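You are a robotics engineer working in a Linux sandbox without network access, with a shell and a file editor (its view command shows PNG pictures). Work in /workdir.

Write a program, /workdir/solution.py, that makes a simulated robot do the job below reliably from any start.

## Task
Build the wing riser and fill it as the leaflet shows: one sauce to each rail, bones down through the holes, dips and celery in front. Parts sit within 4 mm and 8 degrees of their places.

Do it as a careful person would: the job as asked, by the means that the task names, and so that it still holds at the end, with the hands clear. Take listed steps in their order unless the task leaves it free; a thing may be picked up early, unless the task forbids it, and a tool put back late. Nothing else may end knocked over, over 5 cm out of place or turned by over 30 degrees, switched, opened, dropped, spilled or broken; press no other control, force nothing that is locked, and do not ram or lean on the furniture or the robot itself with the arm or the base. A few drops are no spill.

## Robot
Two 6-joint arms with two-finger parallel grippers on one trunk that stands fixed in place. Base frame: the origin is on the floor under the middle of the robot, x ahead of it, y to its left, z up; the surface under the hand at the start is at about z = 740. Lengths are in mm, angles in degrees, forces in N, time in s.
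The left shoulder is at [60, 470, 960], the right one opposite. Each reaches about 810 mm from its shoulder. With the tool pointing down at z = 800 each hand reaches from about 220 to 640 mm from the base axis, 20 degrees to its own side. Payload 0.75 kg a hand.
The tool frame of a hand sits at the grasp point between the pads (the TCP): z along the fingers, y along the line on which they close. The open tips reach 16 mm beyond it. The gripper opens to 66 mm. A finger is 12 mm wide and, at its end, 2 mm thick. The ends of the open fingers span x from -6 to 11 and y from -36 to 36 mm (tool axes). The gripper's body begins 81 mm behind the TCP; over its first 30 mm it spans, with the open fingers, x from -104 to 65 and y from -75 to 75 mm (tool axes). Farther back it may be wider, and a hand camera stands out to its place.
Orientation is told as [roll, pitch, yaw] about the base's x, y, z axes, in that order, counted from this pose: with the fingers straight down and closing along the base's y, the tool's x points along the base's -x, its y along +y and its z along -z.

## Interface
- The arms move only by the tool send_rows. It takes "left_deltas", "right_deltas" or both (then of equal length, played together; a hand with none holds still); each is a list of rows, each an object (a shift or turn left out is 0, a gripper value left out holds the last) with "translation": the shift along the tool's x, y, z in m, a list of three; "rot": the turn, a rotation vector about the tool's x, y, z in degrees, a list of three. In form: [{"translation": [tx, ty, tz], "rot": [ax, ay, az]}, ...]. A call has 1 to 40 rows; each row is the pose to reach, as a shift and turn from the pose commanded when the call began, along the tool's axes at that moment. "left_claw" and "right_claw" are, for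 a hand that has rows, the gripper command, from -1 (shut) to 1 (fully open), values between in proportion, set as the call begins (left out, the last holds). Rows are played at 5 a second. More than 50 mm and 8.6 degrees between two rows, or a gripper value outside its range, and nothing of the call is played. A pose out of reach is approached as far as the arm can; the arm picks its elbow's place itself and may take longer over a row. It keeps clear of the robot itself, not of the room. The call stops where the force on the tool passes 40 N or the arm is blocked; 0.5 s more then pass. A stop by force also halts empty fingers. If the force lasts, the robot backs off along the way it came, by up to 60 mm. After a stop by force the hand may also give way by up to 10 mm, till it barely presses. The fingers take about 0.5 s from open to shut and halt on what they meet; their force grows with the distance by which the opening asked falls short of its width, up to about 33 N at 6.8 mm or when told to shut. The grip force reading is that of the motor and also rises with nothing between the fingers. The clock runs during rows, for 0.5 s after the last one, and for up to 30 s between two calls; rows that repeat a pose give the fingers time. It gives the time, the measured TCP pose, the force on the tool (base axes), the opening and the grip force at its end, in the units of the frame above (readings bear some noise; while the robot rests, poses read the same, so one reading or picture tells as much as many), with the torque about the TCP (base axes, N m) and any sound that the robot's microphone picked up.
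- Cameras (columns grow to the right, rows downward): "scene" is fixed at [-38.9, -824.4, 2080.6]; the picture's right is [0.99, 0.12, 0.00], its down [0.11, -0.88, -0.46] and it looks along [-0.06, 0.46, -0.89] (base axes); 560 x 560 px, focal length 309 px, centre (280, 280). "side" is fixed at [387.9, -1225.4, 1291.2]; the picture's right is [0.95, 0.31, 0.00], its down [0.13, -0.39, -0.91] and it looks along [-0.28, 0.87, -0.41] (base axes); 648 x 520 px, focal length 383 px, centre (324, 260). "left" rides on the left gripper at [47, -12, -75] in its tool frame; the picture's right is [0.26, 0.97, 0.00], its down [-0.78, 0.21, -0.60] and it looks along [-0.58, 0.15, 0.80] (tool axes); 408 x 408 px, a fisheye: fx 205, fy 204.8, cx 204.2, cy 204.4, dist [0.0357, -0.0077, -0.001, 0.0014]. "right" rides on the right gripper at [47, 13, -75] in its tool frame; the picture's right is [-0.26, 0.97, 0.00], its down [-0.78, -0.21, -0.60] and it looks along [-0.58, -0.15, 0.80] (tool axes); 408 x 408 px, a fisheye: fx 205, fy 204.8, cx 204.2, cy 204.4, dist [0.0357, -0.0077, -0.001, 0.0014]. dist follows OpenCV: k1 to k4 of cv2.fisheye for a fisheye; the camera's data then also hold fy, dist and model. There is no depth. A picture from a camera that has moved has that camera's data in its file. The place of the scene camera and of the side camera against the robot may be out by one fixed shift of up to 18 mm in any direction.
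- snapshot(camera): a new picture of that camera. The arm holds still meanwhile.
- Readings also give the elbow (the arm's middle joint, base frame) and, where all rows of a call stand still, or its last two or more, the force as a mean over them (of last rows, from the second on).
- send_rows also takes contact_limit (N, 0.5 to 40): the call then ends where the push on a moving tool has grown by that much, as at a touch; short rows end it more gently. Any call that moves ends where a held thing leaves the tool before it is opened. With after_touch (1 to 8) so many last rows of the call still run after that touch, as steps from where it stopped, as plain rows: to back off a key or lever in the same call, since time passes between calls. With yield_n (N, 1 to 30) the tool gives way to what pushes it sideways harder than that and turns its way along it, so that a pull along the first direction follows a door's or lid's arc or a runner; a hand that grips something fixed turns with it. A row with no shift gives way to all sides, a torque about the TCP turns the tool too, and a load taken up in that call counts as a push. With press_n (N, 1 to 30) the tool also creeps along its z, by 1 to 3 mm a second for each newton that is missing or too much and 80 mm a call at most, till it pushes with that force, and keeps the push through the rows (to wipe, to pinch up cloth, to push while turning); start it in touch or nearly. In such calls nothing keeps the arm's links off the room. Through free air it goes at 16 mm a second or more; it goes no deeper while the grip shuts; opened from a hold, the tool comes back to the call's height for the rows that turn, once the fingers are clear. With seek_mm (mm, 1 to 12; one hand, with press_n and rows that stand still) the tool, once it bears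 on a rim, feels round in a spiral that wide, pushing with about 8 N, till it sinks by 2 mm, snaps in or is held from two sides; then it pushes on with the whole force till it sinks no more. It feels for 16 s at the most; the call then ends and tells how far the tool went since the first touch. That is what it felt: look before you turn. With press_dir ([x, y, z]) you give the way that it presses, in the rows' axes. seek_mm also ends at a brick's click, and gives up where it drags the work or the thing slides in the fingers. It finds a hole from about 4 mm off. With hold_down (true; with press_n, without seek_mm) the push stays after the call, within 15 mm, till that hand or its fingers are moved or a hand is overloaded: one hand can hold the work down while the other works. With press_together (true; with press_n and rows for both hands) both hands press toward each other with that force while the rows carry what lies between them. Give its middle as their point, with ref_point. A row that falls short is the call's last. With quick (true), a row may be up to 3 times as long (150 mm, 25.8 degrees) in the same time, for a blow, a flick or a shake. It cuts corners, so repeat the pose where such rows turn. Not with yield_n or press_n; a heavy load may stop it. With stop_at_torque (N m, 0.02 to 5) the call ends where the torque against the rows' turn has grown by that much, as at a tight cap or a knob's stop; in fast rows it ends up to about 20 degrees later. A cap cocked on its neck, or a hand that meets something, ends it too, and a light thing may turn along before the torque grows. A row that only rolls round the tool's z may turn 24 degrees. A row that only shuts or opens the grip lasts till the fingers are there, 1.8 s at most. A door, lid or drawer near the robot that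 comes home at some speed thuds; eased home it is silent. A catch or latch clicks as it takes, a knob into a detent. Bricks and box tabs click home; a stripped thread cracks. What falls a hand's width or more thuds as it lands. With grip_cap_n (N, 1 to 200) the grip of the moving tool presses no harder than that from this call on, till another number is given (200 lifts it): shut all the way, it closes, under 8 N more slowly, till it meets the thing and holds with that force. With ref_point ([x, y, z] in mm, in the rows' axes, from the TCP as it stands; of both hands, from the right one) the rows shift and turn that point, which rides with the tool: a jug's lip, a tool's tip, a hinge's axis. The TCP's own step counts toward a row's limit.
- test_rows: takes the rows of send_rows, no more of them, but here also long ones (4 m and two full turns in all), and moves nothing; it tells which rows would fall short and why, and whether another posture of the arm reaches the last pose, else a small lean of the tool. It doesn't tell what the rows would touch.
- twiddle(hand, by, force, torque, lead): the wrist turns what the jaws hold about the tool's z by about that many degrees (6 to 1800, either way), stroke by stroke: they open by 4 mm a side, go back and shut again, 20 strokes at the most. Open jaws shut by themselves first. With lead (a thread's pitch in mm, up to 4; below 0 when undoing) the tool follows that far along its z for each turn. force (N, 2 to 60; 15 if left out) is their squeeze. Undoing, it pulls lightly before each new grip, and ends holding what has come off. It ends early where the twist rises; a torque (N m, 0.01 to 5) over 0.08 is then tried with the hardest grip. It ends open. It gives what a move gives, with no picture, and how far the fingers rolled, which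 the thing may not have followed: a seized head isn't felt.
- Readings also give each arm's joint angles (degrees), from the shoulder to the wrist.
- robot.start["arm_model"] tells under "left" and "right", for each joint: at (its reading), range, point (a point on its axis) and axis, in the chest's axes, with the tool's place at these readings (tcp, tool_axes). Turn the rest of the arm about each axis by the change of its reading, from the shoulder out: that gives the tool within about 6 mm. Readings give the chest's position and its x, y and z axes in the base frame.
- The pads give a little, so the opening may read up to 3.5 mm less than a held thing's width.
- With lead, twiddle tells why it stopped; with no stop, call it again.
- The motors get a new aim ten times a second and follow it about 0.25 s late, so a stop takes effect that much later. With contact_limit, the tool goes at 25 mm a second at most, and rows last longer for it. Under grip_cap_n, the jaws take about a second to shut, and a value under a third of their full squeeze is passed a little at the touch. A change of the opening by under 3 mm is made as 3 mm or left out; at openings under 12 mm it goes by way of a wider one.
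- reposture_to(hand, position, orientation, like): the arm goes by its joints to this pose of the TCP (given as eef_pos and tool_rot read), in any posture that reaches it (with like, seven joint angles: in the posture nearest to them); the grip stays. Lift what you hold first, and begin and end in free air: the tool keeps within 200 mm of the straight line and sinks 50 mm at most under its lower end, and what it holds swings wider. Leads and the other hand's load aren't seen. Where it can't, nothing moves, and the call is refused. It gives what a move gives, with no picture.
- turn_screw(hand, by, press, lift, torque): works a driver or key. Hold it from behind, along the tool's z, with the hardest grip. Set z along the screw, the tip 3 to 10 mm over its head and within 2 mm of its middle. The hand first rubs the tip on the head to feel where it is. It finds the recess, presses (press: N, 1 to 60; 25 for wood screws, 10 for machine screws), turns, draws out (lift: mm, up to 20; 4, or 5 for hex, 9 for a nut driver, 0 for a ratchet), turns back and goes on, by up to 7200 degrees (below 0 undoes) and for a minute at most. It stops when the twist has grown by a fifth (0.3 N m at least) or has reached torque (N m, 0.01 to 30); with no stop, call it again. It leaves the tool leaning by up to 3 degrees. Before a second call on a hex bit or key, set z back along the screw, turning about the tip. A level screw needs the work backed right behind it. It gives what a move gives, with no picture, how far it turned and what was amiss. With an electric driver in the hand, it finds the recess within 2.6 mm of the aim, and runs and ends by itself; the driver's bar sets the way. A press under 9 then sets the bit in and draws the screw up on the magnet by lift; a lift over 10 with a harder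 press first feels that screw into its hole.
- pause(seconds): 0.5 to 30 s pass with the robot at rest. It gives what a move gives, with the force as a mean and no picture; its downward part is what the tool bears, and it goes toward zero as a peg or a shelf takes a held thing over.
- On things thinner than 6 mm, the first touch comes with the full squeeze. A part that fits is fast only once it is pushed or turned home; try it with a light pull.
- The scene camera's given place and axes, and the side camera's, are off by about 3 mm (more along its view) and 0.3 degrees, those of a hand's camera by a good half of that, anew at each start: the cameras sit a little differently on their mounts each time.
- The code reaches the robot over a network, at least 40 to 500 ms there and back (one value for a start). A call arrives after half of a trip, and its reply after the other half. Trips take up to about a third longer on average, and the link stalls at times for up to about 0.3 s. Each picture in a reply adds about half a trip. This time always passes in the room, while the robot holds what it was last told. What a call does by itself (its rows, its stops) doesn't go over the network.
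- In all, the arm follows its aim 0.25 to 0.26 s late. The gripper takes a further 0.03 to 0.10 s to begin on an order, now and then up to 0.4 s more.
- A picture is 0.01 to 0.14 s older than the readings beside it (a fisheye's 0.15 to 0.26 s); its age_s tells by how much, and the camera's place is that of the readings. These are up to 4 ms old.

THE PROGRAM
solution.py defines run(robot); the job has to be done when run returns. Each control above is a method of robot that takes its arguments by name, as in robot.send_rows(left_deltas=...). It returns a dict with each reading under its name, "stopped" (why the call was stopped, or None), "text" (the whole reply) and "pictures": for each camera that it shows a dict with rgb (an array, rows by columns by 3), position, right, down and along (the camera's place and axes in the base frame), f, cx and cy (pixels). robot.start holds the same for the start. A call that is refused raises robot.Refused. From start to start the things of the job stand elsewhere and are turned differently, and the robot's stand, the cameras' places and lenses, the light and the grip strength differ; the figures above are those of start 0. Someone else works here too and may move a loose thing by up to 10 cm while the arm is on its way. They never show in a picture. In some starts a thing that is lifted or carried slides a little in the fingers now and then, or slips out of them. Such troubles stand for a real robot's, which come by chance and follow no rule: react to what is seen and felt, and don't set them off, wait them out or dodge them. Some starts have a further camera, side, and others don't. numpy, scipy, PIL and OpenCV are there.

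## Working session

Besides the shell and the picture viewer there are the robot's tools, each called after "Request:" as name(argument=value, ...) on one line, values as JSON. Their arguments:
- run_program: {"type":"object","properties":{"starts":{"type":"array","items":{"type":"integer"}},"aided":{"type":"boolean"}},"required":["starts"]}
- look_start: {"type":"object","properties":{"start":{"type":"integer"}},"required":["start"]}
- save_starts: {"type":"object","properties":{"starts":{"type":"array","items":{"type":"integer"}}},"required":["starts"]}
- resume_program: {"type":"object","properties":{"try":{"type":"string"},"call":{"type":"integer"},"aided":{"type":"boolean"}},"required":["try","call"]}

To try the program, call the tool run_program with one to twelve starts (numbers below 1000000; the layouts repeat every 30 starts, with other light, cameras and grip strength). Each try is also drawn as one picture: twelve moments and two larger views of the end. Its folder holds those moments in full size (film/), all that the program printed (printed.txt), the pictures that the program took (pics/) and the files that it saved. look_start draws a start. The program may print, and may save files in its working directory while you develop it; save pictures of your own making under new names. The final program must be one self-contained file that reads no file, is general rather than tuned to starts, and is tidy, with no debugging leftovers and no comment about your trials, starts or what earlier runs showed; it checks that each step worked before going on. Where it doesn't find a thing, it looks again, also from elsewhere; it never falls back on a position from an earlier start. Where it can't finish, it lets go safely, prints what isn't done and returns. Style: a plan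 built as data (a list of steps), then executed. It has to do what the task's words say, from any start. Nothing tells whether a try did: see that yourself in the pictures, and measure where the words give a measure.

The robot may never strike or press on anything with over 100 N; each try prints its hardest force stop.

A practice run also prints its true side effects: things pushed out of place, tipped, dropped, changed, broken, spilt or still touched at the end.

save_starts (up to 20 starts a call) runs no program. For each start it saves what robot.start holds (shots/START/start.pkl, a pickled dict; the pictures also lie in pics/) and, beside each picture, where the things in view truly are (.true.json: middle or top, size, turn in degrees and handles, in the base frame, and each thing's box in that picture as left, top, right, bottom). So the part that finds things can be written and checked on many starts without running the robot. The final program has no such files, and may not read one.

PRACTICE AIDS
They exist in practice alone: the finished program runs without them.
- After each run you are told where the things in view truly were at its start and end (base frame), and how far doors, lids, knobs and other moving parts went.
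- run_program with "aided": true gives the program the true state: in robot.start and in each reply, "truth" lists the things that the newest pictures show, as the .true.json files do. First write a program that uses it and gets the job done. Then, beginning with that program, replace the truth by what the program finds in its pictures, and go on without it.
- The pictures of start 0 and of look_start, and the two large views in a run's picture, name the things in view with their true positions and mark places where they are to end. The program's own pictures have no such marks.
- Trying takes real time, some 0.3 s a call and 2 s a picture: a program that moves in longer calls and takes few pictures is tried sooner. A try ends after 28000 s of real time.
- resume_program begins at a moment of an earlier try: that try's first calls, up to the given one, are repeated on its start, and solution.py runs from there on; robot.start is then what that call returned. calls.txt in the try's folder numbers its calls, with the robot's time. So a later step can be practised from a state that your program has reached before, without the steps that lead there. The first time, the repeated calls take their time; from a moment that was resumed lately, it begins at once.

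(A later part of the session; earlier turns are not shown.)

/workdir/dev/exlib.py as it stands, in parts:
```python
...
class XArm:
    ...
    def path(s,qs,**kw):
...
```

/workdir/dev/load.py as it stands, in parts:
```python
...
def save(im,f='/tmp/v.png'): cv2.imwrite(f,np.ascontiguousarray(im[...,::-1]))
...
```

Request:
run_program(starts=[274,285,286,287,299,282,271,276,279,290,293,297], aided=true)

```text
start 274: the program ran to its end; ended at 2073 s after 1366 calls; force stops 0; side effects: none; picture: runs/034_start274/film.png
truly, at the start (base frame, mm): wing riser board middle [502.0, 3.0, 752.0], turned -179.0 degrees; drip pan middle [415.0, 268.0, 752.0], turned -90.0 degrees; stepped side middle [419.0, 427.0, 802.0], turned -90.0 degrees; stepped side middle [419.0, 383.0, 802.0], turned -90.0 degrees; wing rail middle [520.0, 315.0, 757.0], turned -90.0 degrees; buffalo chicken lollipop middle [506.0, -249.0, 760.0], turned -90.0 degrees; buffalo chicken lollipop middle [606.0, -308.0, 760.0], turned -90.0 degrees; buffalo chicken lollipop middle [405.0, -190.0, 760.0], turned -90.0 degrees; wing rail middle [576.0, 315.0, 757.0], turned -90.0 degrees; barbecue chicken lollipop middle [605.0, -188.0, 760.0], turned -90.0 degrees; barbecue chicken lollipop middle [406.0, -249.0, 760.0], turned -90.0 degrees; barbecue chicken lollipop middle [506.0, -309.0, 760.0], turned -90.0 degrees; wing rail middle [632.0, 315.0, 757.0], turned -90.0 degrees; lemon chicken lollipop middle [406.0, -309.0, 760.0], turned -90.0 degrees; lemon chicken lollipop middle [505.0, -189.0, 760.0], turned -90.0 degrees; lemon chicken lollipop middle [606.0, -248.0, 760.0], turned -90.0 degrees
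truly, at the end (base frame, mm): wing riser board middle [500.0, 0.0, 752.0], turned -180.0 degrees; drip pan middle [501.0, -39.0, 768.0], turned 1.0 degrees; stepped side middle [598.0, -39.0, 806.0], turned -180.0 degrees; stepped side middle [403.0, -41.0, 806.0], turned -180.0 degrees; wing rail middle [501.0, 5.0, 815.0], turned 0.0 degrees; buffalo chicken lollipop middle [502.0, 5.0, 817.0], turned 105.0 degrees; buffalo chicken lollipop middle [559.0, 5.0, 817.0], turned 111.0 degrees; buffalo chicken lollipop middle [443.0, 5.0, 817.0], turned -88.0 degrees; wing rail middle [501.0, -41.0, 835.0], turned 0.0 degrees; barbecue chicken lollipop middle [559.0, -40.0, 837.0], turned 124.0 degrees; barbecue chicken lollipop middle [443.0, -41.0, 837.0], turned -120.0 degrees; barbecue chicken lollipop middle [500.0, -40.0, 837.0], turned 110.0 degrees; wing rail middle [500.0, -86.0, 855.0], turned -179.0 degrees; lemon chicken lollipop middle [442.0, -86.0, 857.0], turned -127.0 degrees; lemon chicken lollipop middle [501.0, -86.0, 857.0], turned 111.0 degrees; lemon chicken lollipop middle [558.0, -85.0, 857.0], turned -29.0 degrees
The wing riser is built and filled.
c1366 p502 t2073 cpu369 ['6:the yellow lollipop has swung in the fingers', '16:the red cup has swung in the fingers']

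start 285: the program ran to its end; ended at 1987 s after 1268 calls; force stops 0; side effects: none; picture: runs/034_start285/film.png
truly, at the start (base frame, mm): wing riser board middle [522.0, 117.0, 752.0], turned -89.0 degrees; drip pan middle [472.0, 367.0, 752.0], turned -89.0 degrees; stepped side middle [474.0, 526.0, 802.0], turned -89.0 degrees; stepped side middle [475.0, 482.0, 802.0], turned -89.0 degrees; wing rail middle [577.0, 415.0, 757.0], turned -89.0 degrees; buffalo chicken lollipop middle [557.0, -141.0, 760.0], turned -89.0 degrees; buffalo chicken lollipop middle [658.0, -199.0, 760.0], turned -89.0 degrees; buffalo chicken lollipop middle [456.0, -83.0, 760.0], turned -89.0 degrees; wing rail middle [632.0, 416.0, 757.0], turned -89.0 degrees; barbecue chicken lollipop middle [656.0, -79.0, 760.0], turned -89.0 degrees; barbecue chicken lollipop middle [457.0, -143.0, 760.0], turned -89.0 degrees; barbecue chicken lollipop middle [558.0, -201.0, 760.0], turned -89.0 degrees; wing rail middle [688.0, 416.0, 757.0], turned -89.0 degrees; lemon chicken lollipop middle [458.0, -203.0, 760.0], turned -89.0 degrees; lemon chicken lollipop middle [556.0, -81.0, 760.0], turned -89.0 degrees; lemon chicken lollipop middle [657.0, -139.0, 760.0], turned -89.0 degrees
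truly, at the end (base frame, mm): wing riser board middle [523.0, 119.0, 752.0], turned -89.0 degrees; drip pan middle [561.0, 119.0, 768.0], turned 91.0 degrees; stepped side middle [564.0, 21.0, 806.0], turned -89.0 degrees; stepped side middle [561.0, 217.0, 806.0], turned -89.0 degrees; wing rail middle [517.0, 118.0, 815.0], turned 91.0 degrees; buffalo chicken lollipop middle [515.0, 119.0, 817.0], turned 178.0 degrees; buffalo chicken lollipop middle [517.0, 178.0, 817.0], turned 4.0 degrees; buffalo chicken lollipop middle [516.0, 60.0, 817.0], turned -62.0 degrees; wing rail middle [563.0, 120.0, 835.0], turned -89.0 degrees; barbecue chicken lollipop middle [562.0, 176.0, 837.0], turned 16.0 degrees; barbecue chicken lollipop middle [563.0, 63.0, 837.0], turned -67.0 degrees; barbecue chicken lollipop middle [563.0, 120.0, 837.0], turned -34.0 degrees; wing rail middle [609.0, 120.0, 855.0], turned -89.0 degrees; lemon chicken lollipop middle [611.0, 62.0, 857.0], turned -52.0 degrees; lemon chicken lollipop middle [610.0, 121.0, 857.0], turned 135.0 degrees; lemon chicken lollipop middle [610.0, 180.0, 857.0], turned 111.0 degrees
The wing riser is built and filled.
c1268 p452 t1987 cpu329 ['1:the left arm was stopped: stopped in row 5 (left hand): the held thing']

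start 286: the program ran to its end; ended at 2081 s after 1274 calls; force stops 0; side effects: none; picture: runs/034_start286/film.png
truly, at the start (base frame, mm): wing riser board middle [532.0, 116.0, 752.0], turned -90.0 degrees; drip pan middle [468.0, 370.0, 752.0], turned -91.0 degrees; stepped side middle [475.0, 529.0, 802.0], turned -91.0 degrees; stepped side middle [474.0, 485.0, 802.0], turned -91.0 degrees; wing rail middle [574.0, 415.0, 757.0], turned -91.0 degrees; buffalo chicken lollipop middle [550.0, -149.0, 760.0], turned -94.0 degrees; buffalo chicken lollipop middle [646.0, -216.0, 760.0], turned -94.0 degrees; buffalo chicken lollipop middle [454.0, -83.0, 760.0], turned -94.0 degrees; wing rail middle [630.0, 414.0, 757.0], turned -91.0 degrees; barbecue chicken lollipop middle [654.0, -96.0, 760.0], turned -94.0 degrees; barbecue chicken lollipop middle [450.0, -142.0, 760.0], turned -94.0 degrees; barbecue chicken lollipop middle [546.0, -209.0, 760.0], turned -94.0 degrees; wing rail middle [686.0, 413.0, 757.0], turned -91.0 degrees; lemon chicken lollipop middle [446.0, -202.0, 760.0], turned -94.0 degrees; lemon chicken lollipop middle [554.0, -89.0, 760.0], turned -94.0 degrees; lemon chicken lollipop middle [650.0, -156.0, 760.0], turned -94.0 degrees
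truly, at the end (base frame, mm): wing riser board middle [532.0, 116.0, 752.0], turned -90.0 degrees; drip pan middle [572.0, 115.0, 768.0], turned 90.0 degrees; stepped side middle [572.0, 17.0, 806.0], turned -90.0 degrees; stepped side middle [572.0, 213.0, 806.0], turned -90.0 degrees; wing rail middle [526.0, 116.0, 815.0], turned -90.0 degrees; buffalo chicken lollipop middle [527.0, 117.0, 817.0], turned -8.0 degrees; buffalo chicken lollipop middle [526.0, 174.0, 817.0], turned -46.0 degrees; buffalo chicken lollipop middle [526.0, 58.0, 817.0], turned -75.0 degrees; wing rail middle [573.0, 114.0, 835.0], turned -90.0 degrees; barbecue chicken lollipop middle [573.0, 173.0, 837.0], turned 6.0 degrees; barbecue chicken lollipop middle [573.0, 57.0, 837.0], turned -54.0 degrees; barbecue chicken lollipop middle [573.0, 115.0, 837.0], turned -170.0 degrees; wing rail middle [619.0, 115.0, 855.0], turned -90.0 degrees; lemon chicken lollipop middle [620.0, 56.0, 857.0], turned -62.0 degrees; lemon chicken lollipop middle [619.0, 115.0, 857.0], turned 139.0 degrees; lemon chicken lollipop middle [620.0, 173.0, 857.0], turned 120.0 degrees
The wing riser is built and filled.
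c1274 p462 t2081 cpu332 ["0:the pan doesn't sit in its place"]

start 287: the program ran to its end; ended at 1865 s after 1226 calls; force stops 0; side effects: none; picture: runs/034_start287/film.png
truly, at the start (base frame, mm): wing riser board middle [554.0, 56.0, 752.0], turned -88.0 degrees; drip pan middle [465.0, 318.0, 752.0], turned -90.0 degrees; stepped side middle [469.0, 477.0, 802.0], turned -90.0 degrees; stepped side middle [469.0, 433.0, 802.0], turned -90.0 degrees; wing rail middle [570.0, 365.0, 757.0], turned -90.0 degrees; buffalo chicken lollipop middle [542.0, -195.0, 760.0], turned -90.0 degrees; buffalo chicken lollipop middle [642.0, -254.0, 760.0], turned -90.0 degrees; buffalo chicken lollipop middle [441.0, -136.0, 760.0], turned -90.0 degrees; wing rail middle [626.0, 365.0, 757.0], turned -90.0 degrees; barbecue chicken lollipop middle [641.0, -134.0, 760.0], turned -90.0 degrees; barbecue chicken lollipop middle [441.0, -195.0, 760.0], turned -90.0 degrees; barbecue chicken lollipop middle [542.0, -255.0, 760.0], turned -90.0 degrees; wing rail middle [682.0, 365.0, 757.0], turned -90.0 degrees; lemon chicken lollipop middle [442.0, -255.0, 760.0], turned -90.0 degrees; lemon chicken lollipop middle [541.0, -135.0, 760.0], turned -90.0 degrees; lemon chicken lollipop middle [641.0, -194.0, 760.0], turned -90.0 degrees
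truly, at the end (base frame, mm): wing riser board middle [560.0, 57.0, 752.0], turned -88.0 degrees; drip pan middle [600.0, 57.0, 768.0], turned 93.0 degrees; stepped side middle [596.0, 156.0, 806.0], turned -88.0 degrees; stepped side middle [605.0, -40.0, 806.0], turned -88.0 degrees; wing rail middle [555.0, 57.0, 815.0], turned -88.0 degrees; buffalo chicken lollipop middle [556.0, 57.0, 817.0], turned -84.0 degrees; buffalo chicken lollipop middle [553.0, 114.0, 817.0], turned -33.0 degrees; buffalo chicken lollipop middle [558.0, -1.0, 817.0], turned -88.0 degrees; wing rail middle [646.0, 60.0, 855.0], turned -88.0 degrees; barbecue chicken lollipop middle [598.0, 116.0, 837.0], turned -10.0 degrees; barbecue chicken lollipop middle [603.0, 1.0, 837.0], turned -77.0 degrees; barbecue chicken lollipop middle [601.0, 60.0, 837.0], turned 144.0 degrees; wing rail middle [600.0, 58.0, 835.0], turned -87.0 degrees; lemon chicken lollipop middle [648.0, 3.0, 857.0], turned -29.0 degrees; lemon chicken lollipop middle [645.0, 59.0, 857.0], turned 162.0 degrees; lemon chicken lollipop middle [644.0, 118.0, 857.0], turned 164.0 degrees
The wing riser is built and filled.
c1226 p457 t1865 cpu301 ['11:the right arm was stopped: stopped in row 5 (right hand): the held thi']

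start 299: the program ran to its end; ended at 1650 s after 1108 calls; force stops 0; side effects: none; picture: runs/034_start299/film.png
truly, at the start (base frame, mm): wing riser board middle [546.0, 54.0, 752.0], turned -88.0 degrees; drip pan middle [465.0, 318.0, 752.0], turned -90.0 degrees; stepped side middle [469.0, 477.0, 802.0], turned -90.0 degrees; stepped side middle [469.0, 433.0, 802.0], turned -90.0 degrees; wing rail middle [570.0, 365.0, 757.0], turned -90.0 degrees; buffalo chicken lollipop middle [548.0, -208.0, 760.0], turned -88.0 degrees; buffalo chicken lollipop middle [650.0, -265.0, 760.0], turned -88.0 degrees; buffalo chicken lollipop middle [447.0, -151.0, 760.0], turned -88.0 degrees; wing rail middle [626.0, 365.0, 757.0], turned -90.0 degrees; barbecue chicken lollipop middle [646.0, -145.0, 760.0], turned -88.0 degrees; barbecue chicken lollipop middle [448.0, -211.0, 760.0], turned -88.0 degrees; barbecue chicken lollipop middle [550.0, -268.0, 760.0], turned -88.0 degrees; wing rail middle [682.0, 365.0, 757.0], turned -90.0 degrees; lemon chicken lollipop middle [450.0, -271.0, 760.0], turned -88.0 degrees; lemon chicken lollipop middle [546.0, -148.0, 760.0], turned -88.0 degrees; lemon chicken lollipop middle [648.0, -205.0, 760.0], turned -88.0 degrees
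truly, at the end (base frame, mm): wing riser board middle [547.0, 54.0, 752.0], turned -88.0 degrees; drip pan middle [586.0, 55.0, 768.0], turned 92.0 degrees; stepped side middle [584.0, 153.0, 806.0], turned -89.0 degrees; stepped side middle [590.0, -43.0, 806.0], turned -88.0 degrees; wing rail middle [541.0, 55.0, 815.0], turned 91.0 degrees; buffalo chicken lollipop middle [542.0, 55.0, 817.0], turned -77.0 degrees; buffalo chicken lollipop middle [540.0, 113.0, 817.0], turned -36.0 degrees; buffalo chicken lollipop middle [543.0, -3.0, 817.0], turned -86.0 degrees; wing rail middle [634.0, 56.0, 855.0], turned -88.0 degrees; barbecue chicken lollipop middle [585.0, 115.0, 837.0], turned 137.0 degrees; barbecue chicken lollipop middle [589.0, -3.0, 837.0], turned -91.0 degrees; barbecue chicken lollipop middle [587.0, 55.0, 837.0], turned -73.0 degrees; wing rail middle [587.0, 55.0, 835.0], turned -88.0 degrees; lemon chicken lollipop middle [636.0, -1.0, 857.0], turned -79.0 degrees; lemon chicken lollipop middle [634.0, 56.0, 857.0], turned 133.0 degrees; lemon chicken lollipop middle [633.0, 114.0, 857.0], turned -53.0 degrees
The wing riser is built and filled.
c1108 p401 t1650 cpu264 ['5:the left arm was stopped: stopped in row 4 (left hand): the held thing']

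start 282: the program ran to its end; ended at 1683 s after 1171 calls; force stops 0; side effects: none; picture: runs/034_start282/film.png
truly, at the start (base frame, mm): wing riser board middle [558.0, 57.0, 752.0], turned -92.0 degrees; drip pan middle [465.0, 328.0, 752.0], turned -93.0 degrees; stepped side middle [477.0, 486.0, 802.0], turned -93.0 degrees; stepped side middle [475.0, 442.0, 802.0], turned -93.0 degrees; wing rail middle [572.0, 370.0, 757.0], turned -93.0 degrees; buffalo chicken lollipop middle [545.0, -217.0, 760.0], turned -89.0 degrees; buffalo chicken lollipop middle [646.0, -274.0, 760.0], turned -89.0 degrees; buffalo chicken lollipop middle [443.0, -159.0, 760.0], turned -89.0 degrees; wing rail middle [628.0, 367.0, 757.0], turned -93.0 degrees; barbecue chicken lollipop middle [643.0, -154.0, 760.0], turned -89.0 degrees; barbecue chicken lollipop middle [445.0, -219.0, 760.0], turned -89.0 degrees; barbecue chicken lollipop middle [546.0, -276.0, 760.0], turned -89.0 degrees; wing rail middle [684.0, 364.0, 757.0], turned -93.0 degrees; lemon chicken lollipop middle [446.0, -279.0, 760.0], turned -89.0 degrees; lemon chicken lollipop middle [543.0, -157.0, 760.0], turned -89.0 degrees; lemon chicken lollipop middle [645.0, -214.0, 760.0], turned -89.0 degrees
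truly, at the end (base frame, mm): wing riser board middle [558.0, 58.0, 752.0], turned -92.0 degrees; drip pan middle [598.0, 56.0, 768.0], turned 88.0 degrees; stepped side middle [602.0, 154.0, 806.0], turned -92.0 degrees; stepped side middle [595.0, -42.0, 806.0], turned -92.0 degrees; wing rail middle [553.0, 57.0, 815.0], turned 88.0 degrees; buffalo chicken lollipop middle [553.0, 57.0, 817.0], turned 166.0 degrees; buffalo chicken lollipop middle [554.0, 115.0, 817.0], turned -41.0 degrees; buffalo chicken lollipop middle [551.0, 0.0, 817.0], turned -89.0 degrees; wing rail middle [646.0, 54.0, 855.0], turned -92.0 degrees; barbecue chicken lollipop middle [601.0, 114.0, 837.0], turned 134.0 degrees; barbecue chicken lollipop middle [597.0, -1.0, 837.0], turned -74.0 degrees; barbecue chicken lollipop middle [599.0, 57.0, 837.0], turned -10.0 degrees; wing rail middle [599.0, 56.0, 835.0], turned -92.0 degrees; lemon chicken lollipop middle [644.0, -4.0, 857.0], turned -74.0 degrees; lemon chicken lollipop middle [645.0, 54.0, 857.0], turned -42.0 degrees; lemon chicken lollipop middle [647.0, 111.0, 857.0], turned 175.0 degrees
The wing riser is built and filled.
c1171 p426 t1683 cpu306 []

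start 271: the program ran to its end; ended at 1429 s after 1020 calls; force stops 0; side effects: none; picture: runs/034_start271/film.png
truly, at the start (base frame, mm): wing riser board middle [508.0, -35.0, 752.0], turned -89.0 degrees; drip pan middle [419.0, 222.0, 752.0], turned -90.0 degrees; stepped side middle [425.0, 381.0, 802.0], turned -90.0 degrees; stepped side middle [424.0, 337.0, 802.0], turned -90.0 degrees; wing rail middle [525.0, 268.0, 757.0], turned -90.0 degrees; buffalo chicken lollipop middle [508.0, -312.0, 760.0], turned -95.0 degrees; buffalo chicken lollipop middle [602.0, -380.0, 760.0], turned -95.0 degrees; buffalo chicken lollipop middle [414.0, -243.0, 760.0], turned -95.0 degrees; wing rail middle [581.0, 268.0, 757.0], turned -90.0 degrees; barbecue chicken lollipop middle [613.0, -261.0, 760.0], turned -95.0 degrees; barbecue chicken lollipop middle [408.0, -303.0, 760.0], turned -95.0 degrees; barbecue chicken lollipop middle [503.0, -371.0, 760.0], turned -95.0 degrees; wing rail middle [637.0, 267.0, 757.0], turned -90.0 degrees; lemon chicken lollipop middle [403.0, -362.0, 760.0], turned -95.0 degrees; lemon chicken lollipop middle [513.0, -252.0, 760.0], turned -95.0 degrees; lemon chicken lollipop middle [608.0, -320.0, 760.0], turned -95.0 degrees
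truly, at the end (base frame, mm): wing riser board middle [509.0, -34.0, 752.0], turned -89.0 degrees; drip pan middle [547.0, -33.0, 768.0], turned 92.0 degrees; stepped side middle [546.0, 65.0, 806.0], turned -89.0 degrees; stepped side middle [551.0, -131.0, 806.0], turned -89.0 degrees; wing rail middle [502.0, -34.0, 815.0], turned -88.0 degrees; buffalo chicken lollipop middle [502.0, -34.0, 817.0], turned -85.0 degrees; buffalo chicken lollipop middle [501.0, 24.0, 817.0], turned 163.0 degrees; buffalo chicken lollipop middle [503.0, -92.0, 817.0], turned -87.0 degrees; wing rail middle [548.0, -34.0, 835.0], turned -89.0 degrees; barbecue chicken lollipop middle [546.0, 24.0, 837.0], turned 141.0 degrees; barbecue chicken lollipop middle [549.0, -92.0, 837.0], turned -89.0 degrees; barbecue chicken lollipop middle [548.0, -34.0, 837.0], turned -91.0 degrees; wing rail middle [594.0, -33.0, 855.0], turned -88.0 degrees; lemon chicken lollipop middle [596.0, -90.0, 857.0], turned -90.0 degrees; lemon chicken lollipop middle [594.0, -33.0, 857.0], turned -89.0 degrees; lemon chicken lollipop middle [594.0, 25.0, 857.0], turned 111.0 degrees
The wing riser is built and filled.
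c1020 p382 t1428 cpu254 []

start 276: the program ran to its end; ended at 1523 s after 1065 calls; force stops 0; side effects: none; picture: runs/034_start276/film.png
truly, at the start (base frame, mm): wing riser board middle [486.0, 22.0, 752.0], turned -90.0 degrees; drip pan middle [415.0, 268.0, 752.0], turned -90.0 degrees; stepped side middle [419.0, 427.0, 802.0], turned -90.0 degrees; stepped side middle [419.0, 383.0, 802.0], turned -90.0 degrees; wing rail middle [520.0, 315.0, 757.0], turned -90.0 degrees; buffalo chicken lollipop middle [494.0, -265.0, 760.0], turned -92.0 degrees; buffalo chicken lollipop middle [593.0, -328.0, 760.0], turned -92.0 degrees; buffalo chicken lollipop middle [396.0, -202.0, 760.0], turned -92.0 degrees; wing rail middle [576.0, 315.0, 757.0], turned -90.0 degrees; barbecue chicken lollipop middle [596.0, -208.0, 760.0], turned -92.0 degrees; barbecue chicken lollipop middle [394.0, -262.0, 760.0], turned -92.0 degrees; barbecue chicken lollipop middle [493.0, -325.0, 760.0], turned -92.0 degrees; wing rail middle [632.0, 315.0, 757.0], turned -90.0 degrees; lemon chicken lollipop middle [393.0, -322.0, 760.0], turned -92.0 degrees; lemon chicken lollipop middle [496.0, -205.0, 760.0], turned -92.0 degrees; lemon chicken lollipop middle [594.0, -267.0, 760.0], turned -92.0 degrees
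truly, at the end (base frame, mm): wing riser board middle [486.0, 22.0, 752.0], turned -90.0 degrees; drip pan middle [526.0, 22.0, 768.0], turned 91.0 degrees; stepped side middle [527.0, -76.0, 806.0], turned -90.0 degrees; stepped side middle [526.0, 121.0, 806.0], turned -90.0 degrees; wing rail middle [480.0, 22.0, 815.0], turned 90.0 degrees; buffalo chicken lollipop middle [481.0, 22.0, 817.0], turned -86.0 degrees; buffalo chicken lollipop middle [480.0, 80.0, 817.0], turned -26.0 degrees; buffalo chicken lollipop middle [481.0, -35.0, 817.0], turned -87.0 degrees; wing rail middle [526.0, 22.0, 835.0], turned -90.0 degrees; barbecue chicken lollipop middle [526.0, 80.0, 837.0], turned 161.0 degrees; barbecue chicken lollipop middle [526.0, -35.0, 837.0], turned -81.0 degrees; barbecue chicken lollipop middle [526.0, 22.0, 837.0], turned -93.0 degrees; wing rail middle [572.0, 23.0, 855.0], turned -90.0 degrees; lemon chicken lollipop middle [572.0, -33.0, 857.0], turned -88.0 degrees; lemon chicken lollipop middle [572.0, 23.0, 857.0], turned -91.0 degrees; lemon chicken lollipop middle [573.0, 81.0, 857.0], turned -65.0 degrees
The wing riser is built and filled.
c1065 p388 t1523 cpu254 ['8:the fingers miss the yellow lollipop']

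start 279: the program ran to its end; ended at 1575 s after 1072 calls; force stops 0; side effects: none; picture: runs/034_start279/film.png
truly, at the start (base frame, mm): wing riser board middle [484.0, 15.0, 752.0], turned -88.0 degrees; drip pan middle [421.0, 271.0, 752.0], turned -90.0 degrees; stepped side middle [426.0, 430.0, 802.0], turned -90.0 degrees; stepped side middle [426.0, 386.0, 802.0], turned -90.0 degrees; wing rail middle [526.0, 317.0, 757.0], turned -90.0 degrees; buffalo chicken lollipop middle [507.0, -255.0, 760.0], turned -88.0 degrees; buffalo chicken lollipop middle [609.0, -311.0, 760.0], turned -88.0 degrees; buffalo chicken lollipop middle [404.0, -199.0, 760.0], turned -88.0 degrees; wing rail middle [582.0, 317.0, 757.0], turned -90.0 degrees; barbecue chicken lollipop middle [604.0, -191.0, 760.0], turned -88.0 degrees; barbecue chicken lollipop middle [407.0, -259.0, 760.0], turned -88.0 degrees; barbecue chicken lollipop middle [509.0, -314.0, 760.0], turned -88.0 degrees; wing rail middle [638.0, 316.0, 757.0], turned -90.0 degrees; lemon chicken lollipop middle [409.0, -319.0, 760.0], turned -88.0 degrees; lemon chicken lollipop middle [504.0, -195.0, 760.0], turned -88.0 degrees; lemon chicken lollipop middle [607.0, -250.0, 760.0], turned -88.0 degrees
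truly, at the end (base frame, mm): wing riser board middle [485.0, 15.0, 752.0], turned -88.0 degrees; drip pan middle [524.0, 17.0, 768.0], turned 92.0 degrees; stepped side middle [521.0, 115.0, 806.0], turned -88.0 degrees; stepped side middle [527.0, -81.0, 806.0], turned -88.0 degrees; wing rail middle [478.0, 15.0, 815.0], turned 92.0 degrees; buffalo chicken lollipop middle [478.0, 15.0, 817.0], turned -86.0 degrees; buffalo chicken lollipop middle [476.0, 73.0, 817.0], turned -25.0 degrees; buffalo chicken lollipop middle [478.0, -42.0, 817.0], turned -82.0 degrees; wing rail middle [523.0, 16.0, 835.0], turned -88.0 degrees; barbecue chicken lollipop middle [520.0, 74.0, 837.0], turned -8.0 degrees; barbecue chicken lollipop middle [525.0, -41.0, 837.0], turned -87.0 degrees; barbecue chicken lollipop middle [523.0, 16.0, 837.0], turned -87.0 degrees; wing rail middle [570.0, 19.0, 855.0], turned -89.0 degrees; lemon chicken lollipop middle [572.0, -39.0, 857.0], turned -86.0 degrees; lemon chicken lollipop middle [570.0, 19.0, 857.0], turned -90.0 degrees; lemon chicken lollipop middle [569.0, 77.0, 857.0], turned 104.0 degrees
The wing riser is built and filled.
c1072 p406 t1575 cpu264 ["18:the celery doesn't sit in its place"]

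start 290: the program ran to its end; ended at 1477 s after 1122 calls; force stops 0; side effects: none; picture: runs/034_start290/film.png
truly, at the start (base frame, mm): wing riser board middle [492.0, -11.0, 752.0], turned -93.0 degrees; drip pan middle [415.0, 268.0, 752.0], turned -90.0 degrees; stepped side middle [419.0, 427.0, 802.0], turned -90.0 degrees; stepped side middle [419.0, 383.0, 802.0], turned -90.0 degrees; wing rail middle [520.0, 315.0, 757.0], turned -90.0 degrees; buffalo chicken lollipop middle [498.0, -283.0, 760.0], turned -89.0 degrees; buffalo chicken lollipop middle [599.0, -341.0, 760.0], turned -89.0 degrees; buffalo chicken lollipop middle [397.0, -224.0, 760.0], turned -89.0 degrees; wing rail middle [576.0, 315.0, 757.0], turned -90.0 degrees; barbecue chicken lollipop middle [597.0, -221.0, 760.0], turned -89.0 degrees; barbecue chicken lollipop middle [398.0, -284.0, 760.0], turned -89.0 degrees; barbecue chicken lollipop middle [498.0, -342.0, 760.0], turned -89.0 degrees; wing rail middle [632.0, 315.0, 757.0], turned -90.0 degrees; lemon chicken lollipop middle [398.0, -344.0, 760.0], turned -89.0 degrees; lemon chicken lollipop middle [496.0, -222.0, 760.0], turned -89.0 degrees; lemon chicken lollipop middle [597.0, -281.0, 760.0], turned -89.0 degrees
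truly, at the end (base frame, mm): wing riser board middle [494.0, -9.0, 752.0], turned -92.0 degrees; drip pan middle [534.0, -10.0, 768.0], turned 88.0 degrees; stepped side middle [531.0, -108.0, 806.0], turned -92.0 degrees; stepped side middle [538.0, 88.0, 806.0], turned -92.0 degrees; wing rail middle [489.0, -9.0, 815.0], turned -92.0 degrees; buffalo chicken lollipop middle [489.0, -9.0, 817.0], turned -90.0 degrees; buffalo chicken lollipop middle [491.0, 49.0, 817.0], turned -37.0 degrees; buffalo chicken lollipop middle [487.0, -67.0, 817.0], turned -93.0 degrees; wing rail middle [535.0, -11.0, 835.0], turned -92.0 degrees; barbecue chicken lollipop middle [537.0, 47.0, 837.0], turned 176.0 degrees; barbecue chicken lollipop middle [532.0, -69.0, 837.0], turned -92.0 degrees; barbecue chicken lollipop middle [535.0, -11.0, 837.0], turned -91.0 degrees; wing rail middle [581.0, -11.0, 855.0], turned -93.0 degrees; lemon chicken lollipop middle [578.0, -69.0, 857.0], turned -94.0 degrees; lemon chicken lollipop middle [581.0, -11.0, 857.0], turned -93.0 degrees; lemon chicken lollipop middle [584.0, 48.0, 857.0], turned -10.0 degrees
The wing riser is built and filled.
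c1122 p444 t1477 cpu268 []

start 293: the program ran to its end; ended at 1872 s after 1047 calls; force stops 0; side effects: none; picture: runs/034_start293/film.png
truly, at the start (base frame, mm): wing riser board middle [512.0, -40.0, 752.0], turned -90.0 degrees; drip pan middle [415.0, 218.0, 752.0], turned -90.0 degrees; stepped side middle [419.0, 377.0, 802.0], turned -90.0 degrees; stepped side middle [419.0, 333.0, 802.0], turned -90.0 degrees; wing rail middle [520.0, 265.0, 757.0], turned -90.0 degrees; buffalo chicken lollipop middle [497.0, -304.0, 760.0], turned -84.0 degrees; buffalo chicken lollipop middle [602.0, -354.0, 760.0], turned -84.0 degrees; buffalo chicken lollipop middle [391.0, -254.0, 760.0], turned -84.0 degrees; wing rail middle [576.0, 265.0, 757.0], turned -90.0 degrees; barbecue chicken lollipop middle [590.0, -235.0, 760.0], turned -84.0 degrees; barbecue chicken lollipop middle [397.0, -314.0, 760.0], turned -84.0 degrees; barbecue chicken lollipop middle [502.0, -364.0, 760.0], turned -84.0 degrees; wing rail middle [632.0, 265.0, 757.0], turned -90.0 degrees; lemon chicken lollipop middle [403.0, -373.0, 760.0], turned -84.0 degrees; lemon chicken lollipop middle [491.0, -244.0, 760.0], turned -84.0 degrees; lemon chicken lollipop middle [596.0, -294.0, 760.0], turned -84.0 degrees
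truly, at the end (base frame, mm): wing riser board middle [512.0, -40.0, 752.0], turned -90.0 degrees; drip pan middle [553.0, -39.0, 768.0], turned 90.0 degrees; stepped side middle [553.0, 58.0, 806.0], turned -90.0 degrees; stepped side middle [552.0, -138.0, 806.0], turned -90.0 degrees; wing rail middle [506.0, -39.0, 815.0], turned -90.0 degrees; buffalo chicken lollipop middle [506.0, -39.0, 817.0], turned -85.0 degrees; buffalo chicken lollipop middle [506.0, 19.0, 817.0], turned -11.0 degrees; buffalo chicken lollipop middle [505.0, -96.0, 817.0], turned -88.0 degrees; wing rail middle [553.0, -40.0, 835.0], turned -90.0 degrees; barbecue chicken lollipop middle [554.0, 18.0, 837.0], turned -88.0 degrees; barbecue chicken lollipop middle [554.0, -97.0, 837.0], turned -86.0 degrees; barbecue chicken lollipop middle [554.0, -40.0, 837.0], turned -91.0 degrees; wing rail middle [597.0, -40.0, 855.0], turned -90.0 degrees; lemon chicken lollipop middle [598.0, -98.0, 857.0], turned -90.0 degrees; lemon chicken lollipop middle [598.0, -40.0, 857.0], turned -93.0 degrees; lemon chicken lollipop middle [597.0, 20.0, 857.0], turned -77.0 degrees
The wing riser is built and filled.
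c1047 p392 t1872 cpu252 ['17:the fingers miss the green cup', '17:the green cup is not where it was']

start 297: the program ran to its end; ended at 1493 s after 1061 calls; force stops 0; side effects: none; picture: runs/034_start297/film.png
truly, at the start (base frame, mm): wing riser board middle [502.0, 6.0, 752.0], turned -89.0 degrees; drip pan middle [415.0, 268.0, 752.0], turned -90.0 degrees; stepped side middle [419.0, 427.0, 802.0], turned -90.0 degrees; stepped side middle [419.0, 383.0, 802.0], turned -90.0 degrees; wing rail middle [520.0, 315.0, 757.0], turned -90.0 degrees; buffalo chicken lollipop middle [511.0, -261.0, 760.0], turned -91.0 degrees; buffalo chicken lollipop middle [610.0, -323.0, 760.0], turned -91.0 degrees; buffalo chicken lollipop middle [412.0, -199.0, 760.0], turned -91.0 degrees; wing rail middle [576.0, 315.0, 757.0], turned -90.0 degrees; barbecue chicken lollipop middle [612.0, -203.0, 760.0], turned -91.0 degrees; barbecue chicken lollipop middle [411.0, -259.0, 760.0], turned -91.0 degrees; barbecue chicken lollipop middle [510.0, -321.0, 760.0], turned -91.0 degrees; wing rail middle [632.0, 315.0, 757.0], turned -90.0 degrees; lemon chicken lollipop middle [410.0, -319.0, 760.0], turned -91.0 degrees; lemon chicken lollipop middle [512.0, -201.0, 760.0], turned -91.0 degrees; lemon chicken lollipop middle [611.0, -263.0, 760.0], turned -91.0 degrees
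truly, at the end (base frame, mm): wing riser board middle [502.0, 6.0, 752.0], turned -89.0 degrees; drip pan middle [541.0, 6.0, 768.0], turned 91.0 degrees; stepped side middle [544.0, -91.0, 806.0], turned -89.0 degrees; stepped side middle [541.0, 105.0, 806.0], turned -89.0 degrees; wing rail middle [497.0, 6.0, 815.0], turned -89.0 degrees; buffalo chicken lollipop middle [497.0, 6.0, 817.0], turned -87.0 degrees; buffalo chicken lollipop middle [495.0, 64.0, 817.0], turned -35.0 degrees; buffalo chicken lollipop middle [499.0, -51.0, 817.0], turned -87.0 degrees; wing rail middle [543.0, 7.0, 835.0], turned -89.0 degrees; barbecue chicken lollipop middle [543.0, 65.0, 837.0], turned -5.0 degrees; barbecue chicken lollipop middle [544.0, -51.0, 837.0], turned -89.0 degrees; barbecue chicken lollipop middle [543.0, 7.0, 837.0], turned -88.0 degrees; wing rail middle [588.0, 7.0, 855.0], turned -89.0 degrees; lemon chicken lollipop middle [589.0, -51.0, 857.0], turned -89.0 degrees; lemon chicken lollipop middle [588.0, 7.0, 857.0], turned -91.0 degrees; lemon chicken lollipop middle [587.0, 65.0, 857.0], turned 121.0 degrees
The wing riser is built and filled.
c1061 p406 t1493 cpu254 []
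```

```bash
cd /workdir && ls runs/034_start274 runs/034_start274/film && python3 -c "
from PIL import Image
import glob
for f in sorted(glob.glob('runs/034_start274/film/*'))[-3:]+['runs/034_start274/film.png']: print(f, Image.open(f).size)
"; ls runs/034_start274/pics | tail -8; df -h /workdir | tail -1
```

```text
runs/034_start274:
calls.txt
dump.pkl
film
film.png
log.txt
pics
printed.txt
solution.py
states.pkl

runs/034_start274/film:
00_0s.png
01_52s.png
02_108s.png
03_178s.png
04_291s.png
05_448s.png
06_739s.png
07_909s.png
08_1153s.png
09_1431s.png
10_1762s.png
11_2073s.png
runs/034_start274/film/09_1431s.png (640, 400)
runs/034_start274/film/10_1762s.png (640, 400)
runs/034_start274/film/11_2073s.png (640, 400)
runs/034_start274/film.png (1280, 1000)
993_left.json
993_left.png
994_right.json
994_right.png
996_left.json
996_left.png
997_right.json
997_right.png
/dev/vda        252G   20G   62G  25% /
```

View /workdir/runs/034_start285/film.png

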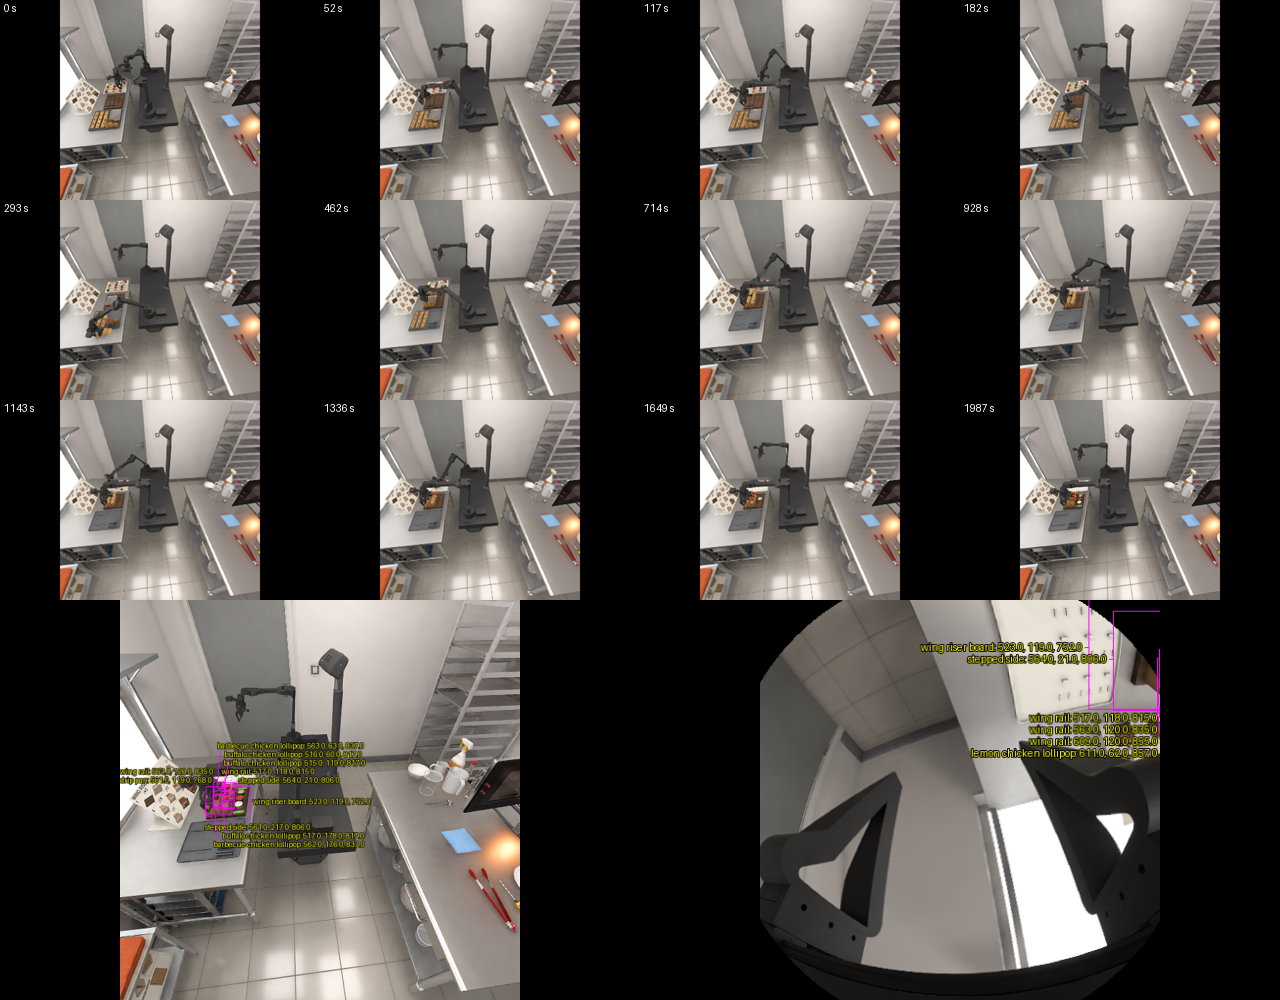

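```bash
cd /workdir && cat > dev/ends.py <<'E'
import sys,glob,os,re
from PIL import Image,ImageDraw
runs=sorted(glob.glob('/workdir/runs/%s*'%sys.argv[1]))
which=[int(a) for a in sys.argv[2].split(',')] if len(sys.argv)>2 else [-2]
if len(sys.argv)>3: runs=[r for r in runs if r.split('start')[-1] in sys.argv[3:]]
tiles=[]
for r in runs:
    p=sorted(glob.glob(r+'/pics/*.png'),key=lambda f:int(os.path.basename(f).split('_')[0]))
    p=[f for f in p if 'scene' not in f and 'side' not in os.path.basename(f)]
    for w in which:
        im=Image.open(p[w]).convert('RGB').crop((40,20,368,320)); ImageDraw.Draw(im).text((2,2),r.split('/')[-1]+' '+os.path.basename(p[w]),fill=(255,255,0)); tiles.append(im)
n=4; W=Image.new('RGB',(328*n,300*((len(tiles)+n-1)//n)))
for i,t in enumerate(tiles): W.paste(t,(328*(i%n),300*(i//n)))
W.save('/tmp/v.png')
E
python3 dev/ends.py 034 -1; for r in runs/034*; do echo $r $(grep inspected $r/log.txt | cut -c1-700 | sed 's/.*\(cup v.*cup v.*cup v.*\)/\1/'); done
```

```text
runs/034_start271 cup v3 1.6 0.1 1; cup v5 1.7 0.2 1; cup v5 1.1 -0.5 2; lol v5 4.0 1.0 8; lol v4 1.5 -1.0 2; lol v4 1.0 -0.3 2; lol v5 1.5 -0.5 1; lol v3 1.2 -0.1 0; lol v4 0.3 -0.0 3; lol v5 2.3 0.3 3; lol v4 0.3 -0.2 2; lol v3 0.8 -1.6 3; cel v4 1.1 0.3 2; cel v3 2.7 1.0 0
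runs/034_start274 cup v3 1.5 -0.1 1; cup v5 2.0 -0.3 1; cup v5 2.2 -0.0 1; lol v5 0.6 0.2 2; lol v4 0.6 -0.3 2; lol v3 1.6 0.3 4; lol v5 1.1 0.5 3; lol v4 0.9 0.2 1; lol v3 1.3 0.2 2; lol v5 0.7 0.5 2; lol v4 1.2 0.9 4; lol v3 0.5 -0.1 3; cel v4 2.0 -0.3 3; cel v3 1.1 1.4 1
runs/034_start276 cup v2 0.5 0.0 1; cup v4 0.7 0.3 1; cup v3 1.8 1.8 5; lol v4 1.5 0.5 1; lol v4 3.3 -0.2 3; lol v4 1.8 0.8 1; lol v5 2.1 -0.4 1; lol v4 1.2 -0.5 3; lol v4 0.5 0.5 1; lol v5 0.7 -1.3 2; lol v4 0.6 0.2 2; lol v4 0.8 -1.8 2; cel v5 1.4 -1.5 0; cel v5 1.2 0.6 2
runs/034_start279 cup v3 0.7 0.1 1; cup v3 0.7 -0.2 1; cup v3 1.3 -0.3 1; lol v3 1.4 -0.6 2; lol v3 1.5 -0.8 1; lol v3 1.7 0.4 1; lol v3 2.2 -0.1 2; lol v3 1.2 -0.6 2; lol v2 0.2 0.2 5; lol v3 1.5 0.1 2; lol v3 0.8 -0.1 0; lol v3 2.5 -1.2 4; cel v4 1.2 0.5 0; cel v4 0.9 -2.2 0
runs/034_start282 cup v3 1.4 -0.2 1; cup v5 1.2 -0.4 1; cup v4 2.0 -0.1 1; lol v4 0.9 -1.2 3; lol v4 1.8 1.2 1; lol v4 1.0 -1.1 4; lol v4 2.4 1.2 2; lol v5 1.1 -0.1 2; lol v5 0.7 -0.2 1; lol v4 0.0 -1.1 0; lol v4 1.3 -0.4 3; lol v3 0.4 -0.7 4; cel v4 1.1 -0.2 1; cel v3 1.9 1.8 1
runs/034_start285 cup v5 1.8 0.0 1; cup v4 1.6 0.2 1; cup v5 0.3 -0.0 1; lol v5 1.4 0.3 1; lol v5 0.4 1.8 5; lol v3 2.7 1.6 1; lol v5 1.7 1.8 1; lol v4 2.3 -1.3 3; lol v2 2.1 0.6 1; lol v5 1.9 -1.4 3; lol v4 3.2 1.3 3; lol v3 2.2 -0.9 11; cel v3 0.6 1.8 1; cel v3 1.3 0.3 4; sid v3 0.5 -0.6 1
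runs/034_start286 cup v4 1.9 -0.0 0; cup v4 1.0 -0.2 1; cup v4 0.6 -1.0 3; lol v5 2.8 -0.6 11; lol v3 0.8 0.8 1; lol v3 2.6 1.5 4; lol v4 1.7 1.4 0; lol v3 1.2 -0.2 6; lol v3 0.9 -0.8 4; lol v3 3.3 -0.4 1; lol v3 0.7 -1.2 1; lol v4 0.6 -0.2 0; cel v3 0.6 1.0 1; cel v3 0.3 1.6 1; pan v4 1.2 -1.1 1
runs/034_start287 cup v3 0.8 -0.2 2; cup v3 0.3 0.3 1; cup v3 1.6 -0.2 1; lol v3 0.6 -1.0 5; lol v3 0.6 -0.0 1; lol v3 1.5 -0.7 7; lol v3 2.0 -0.1 1; lol v3 1.0 -0.6 2; lol v3 0.7 -0.4 2; lol v3 0.9 -0.7 3; lol v3 1.0 -0.1 3; cel v3 0.8 1.0 0; cel v3 0.4 0.3 4; lol v4 1.3 -0.3 2
runs/034_start290 cup v3 1.6 0.0 1; cup v5 0.6 -0.3 1; cup v5 0.8 -0.1 1; lol v5 3.0 0.4 6; lol v5 2.8 -0.9 2; lol v3 1.5 -1.5 1; lol v5 1.5 -0.4 1; lol v5 1.1 0.4 3; lol v3 1.3 -0.1 1; lol v5 1.7 0.1 1; lol v4 0.8 0.1 1; lol v2 1.4 -0.2 1; cel v4 1.7 -1.6 0; cel v3 0.7 1.2 1
runs/034_start293 cup v3 0.7 -0.5 1; cup v4 1.1 -0.1 1; lol v4 1.7 -1.0 1; lol v4 1.4 -1.0 3; lol v4 0.8 0.3 7; lol v5 2.0 0.3 2; lol v5 3.0 -0.1 5; lol v3 1.2 0.0 1; lol v5 1.0 -0.4 1; lol v4 1.5 0.7 1; lol v4 1.0 -0.4 1; cel v3 2.7 -0.8 1; cel v3 0.7 0.8 1; cup v4 1.7 -0.3 0
runs/034_start297 cup v3 1.2 -0.2 1; cup v5 0.2 -0.1 1; cup v5 1.9 -0.3 1; lol v5 0.9 -0.5 1; lol v4 1.9 0.9 3; lol v3 1.1 -0.5 1; lol v5 1.4 0.0 1; lol v3 1.7 1.0 1; lol v4 1.6 0.1 4; lol v4 1.5 -0.4 2; lol v4 0.5 0.3 1; lol v3 1.9 0.1 2; cel v4 1.0 -1.5 1; cel v4 0.6 1.2 1
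runs/034_start299 cup v3 0.8 -0.4 1; cup v5 1.1 -0.4 1; cup v4 2.3 -0.3 1; lol v4 2.2 -0.3 5; lol v4 1.3 0.6 1; lol v5 2.6 0.2 6; lol v5 0.7 -0.2 1; lol v4 2.3 -0.2 1; lol v4 2.0 0.5 7; lol v5 0.4 -0.2 1; lol v4 0.4 -0.4 1; lol v3 1.0 -0.9 1; cel v4 0.7 1.3 2; cel v4 0.2 0.2 4; rai v4 0.4 0.5 0
```

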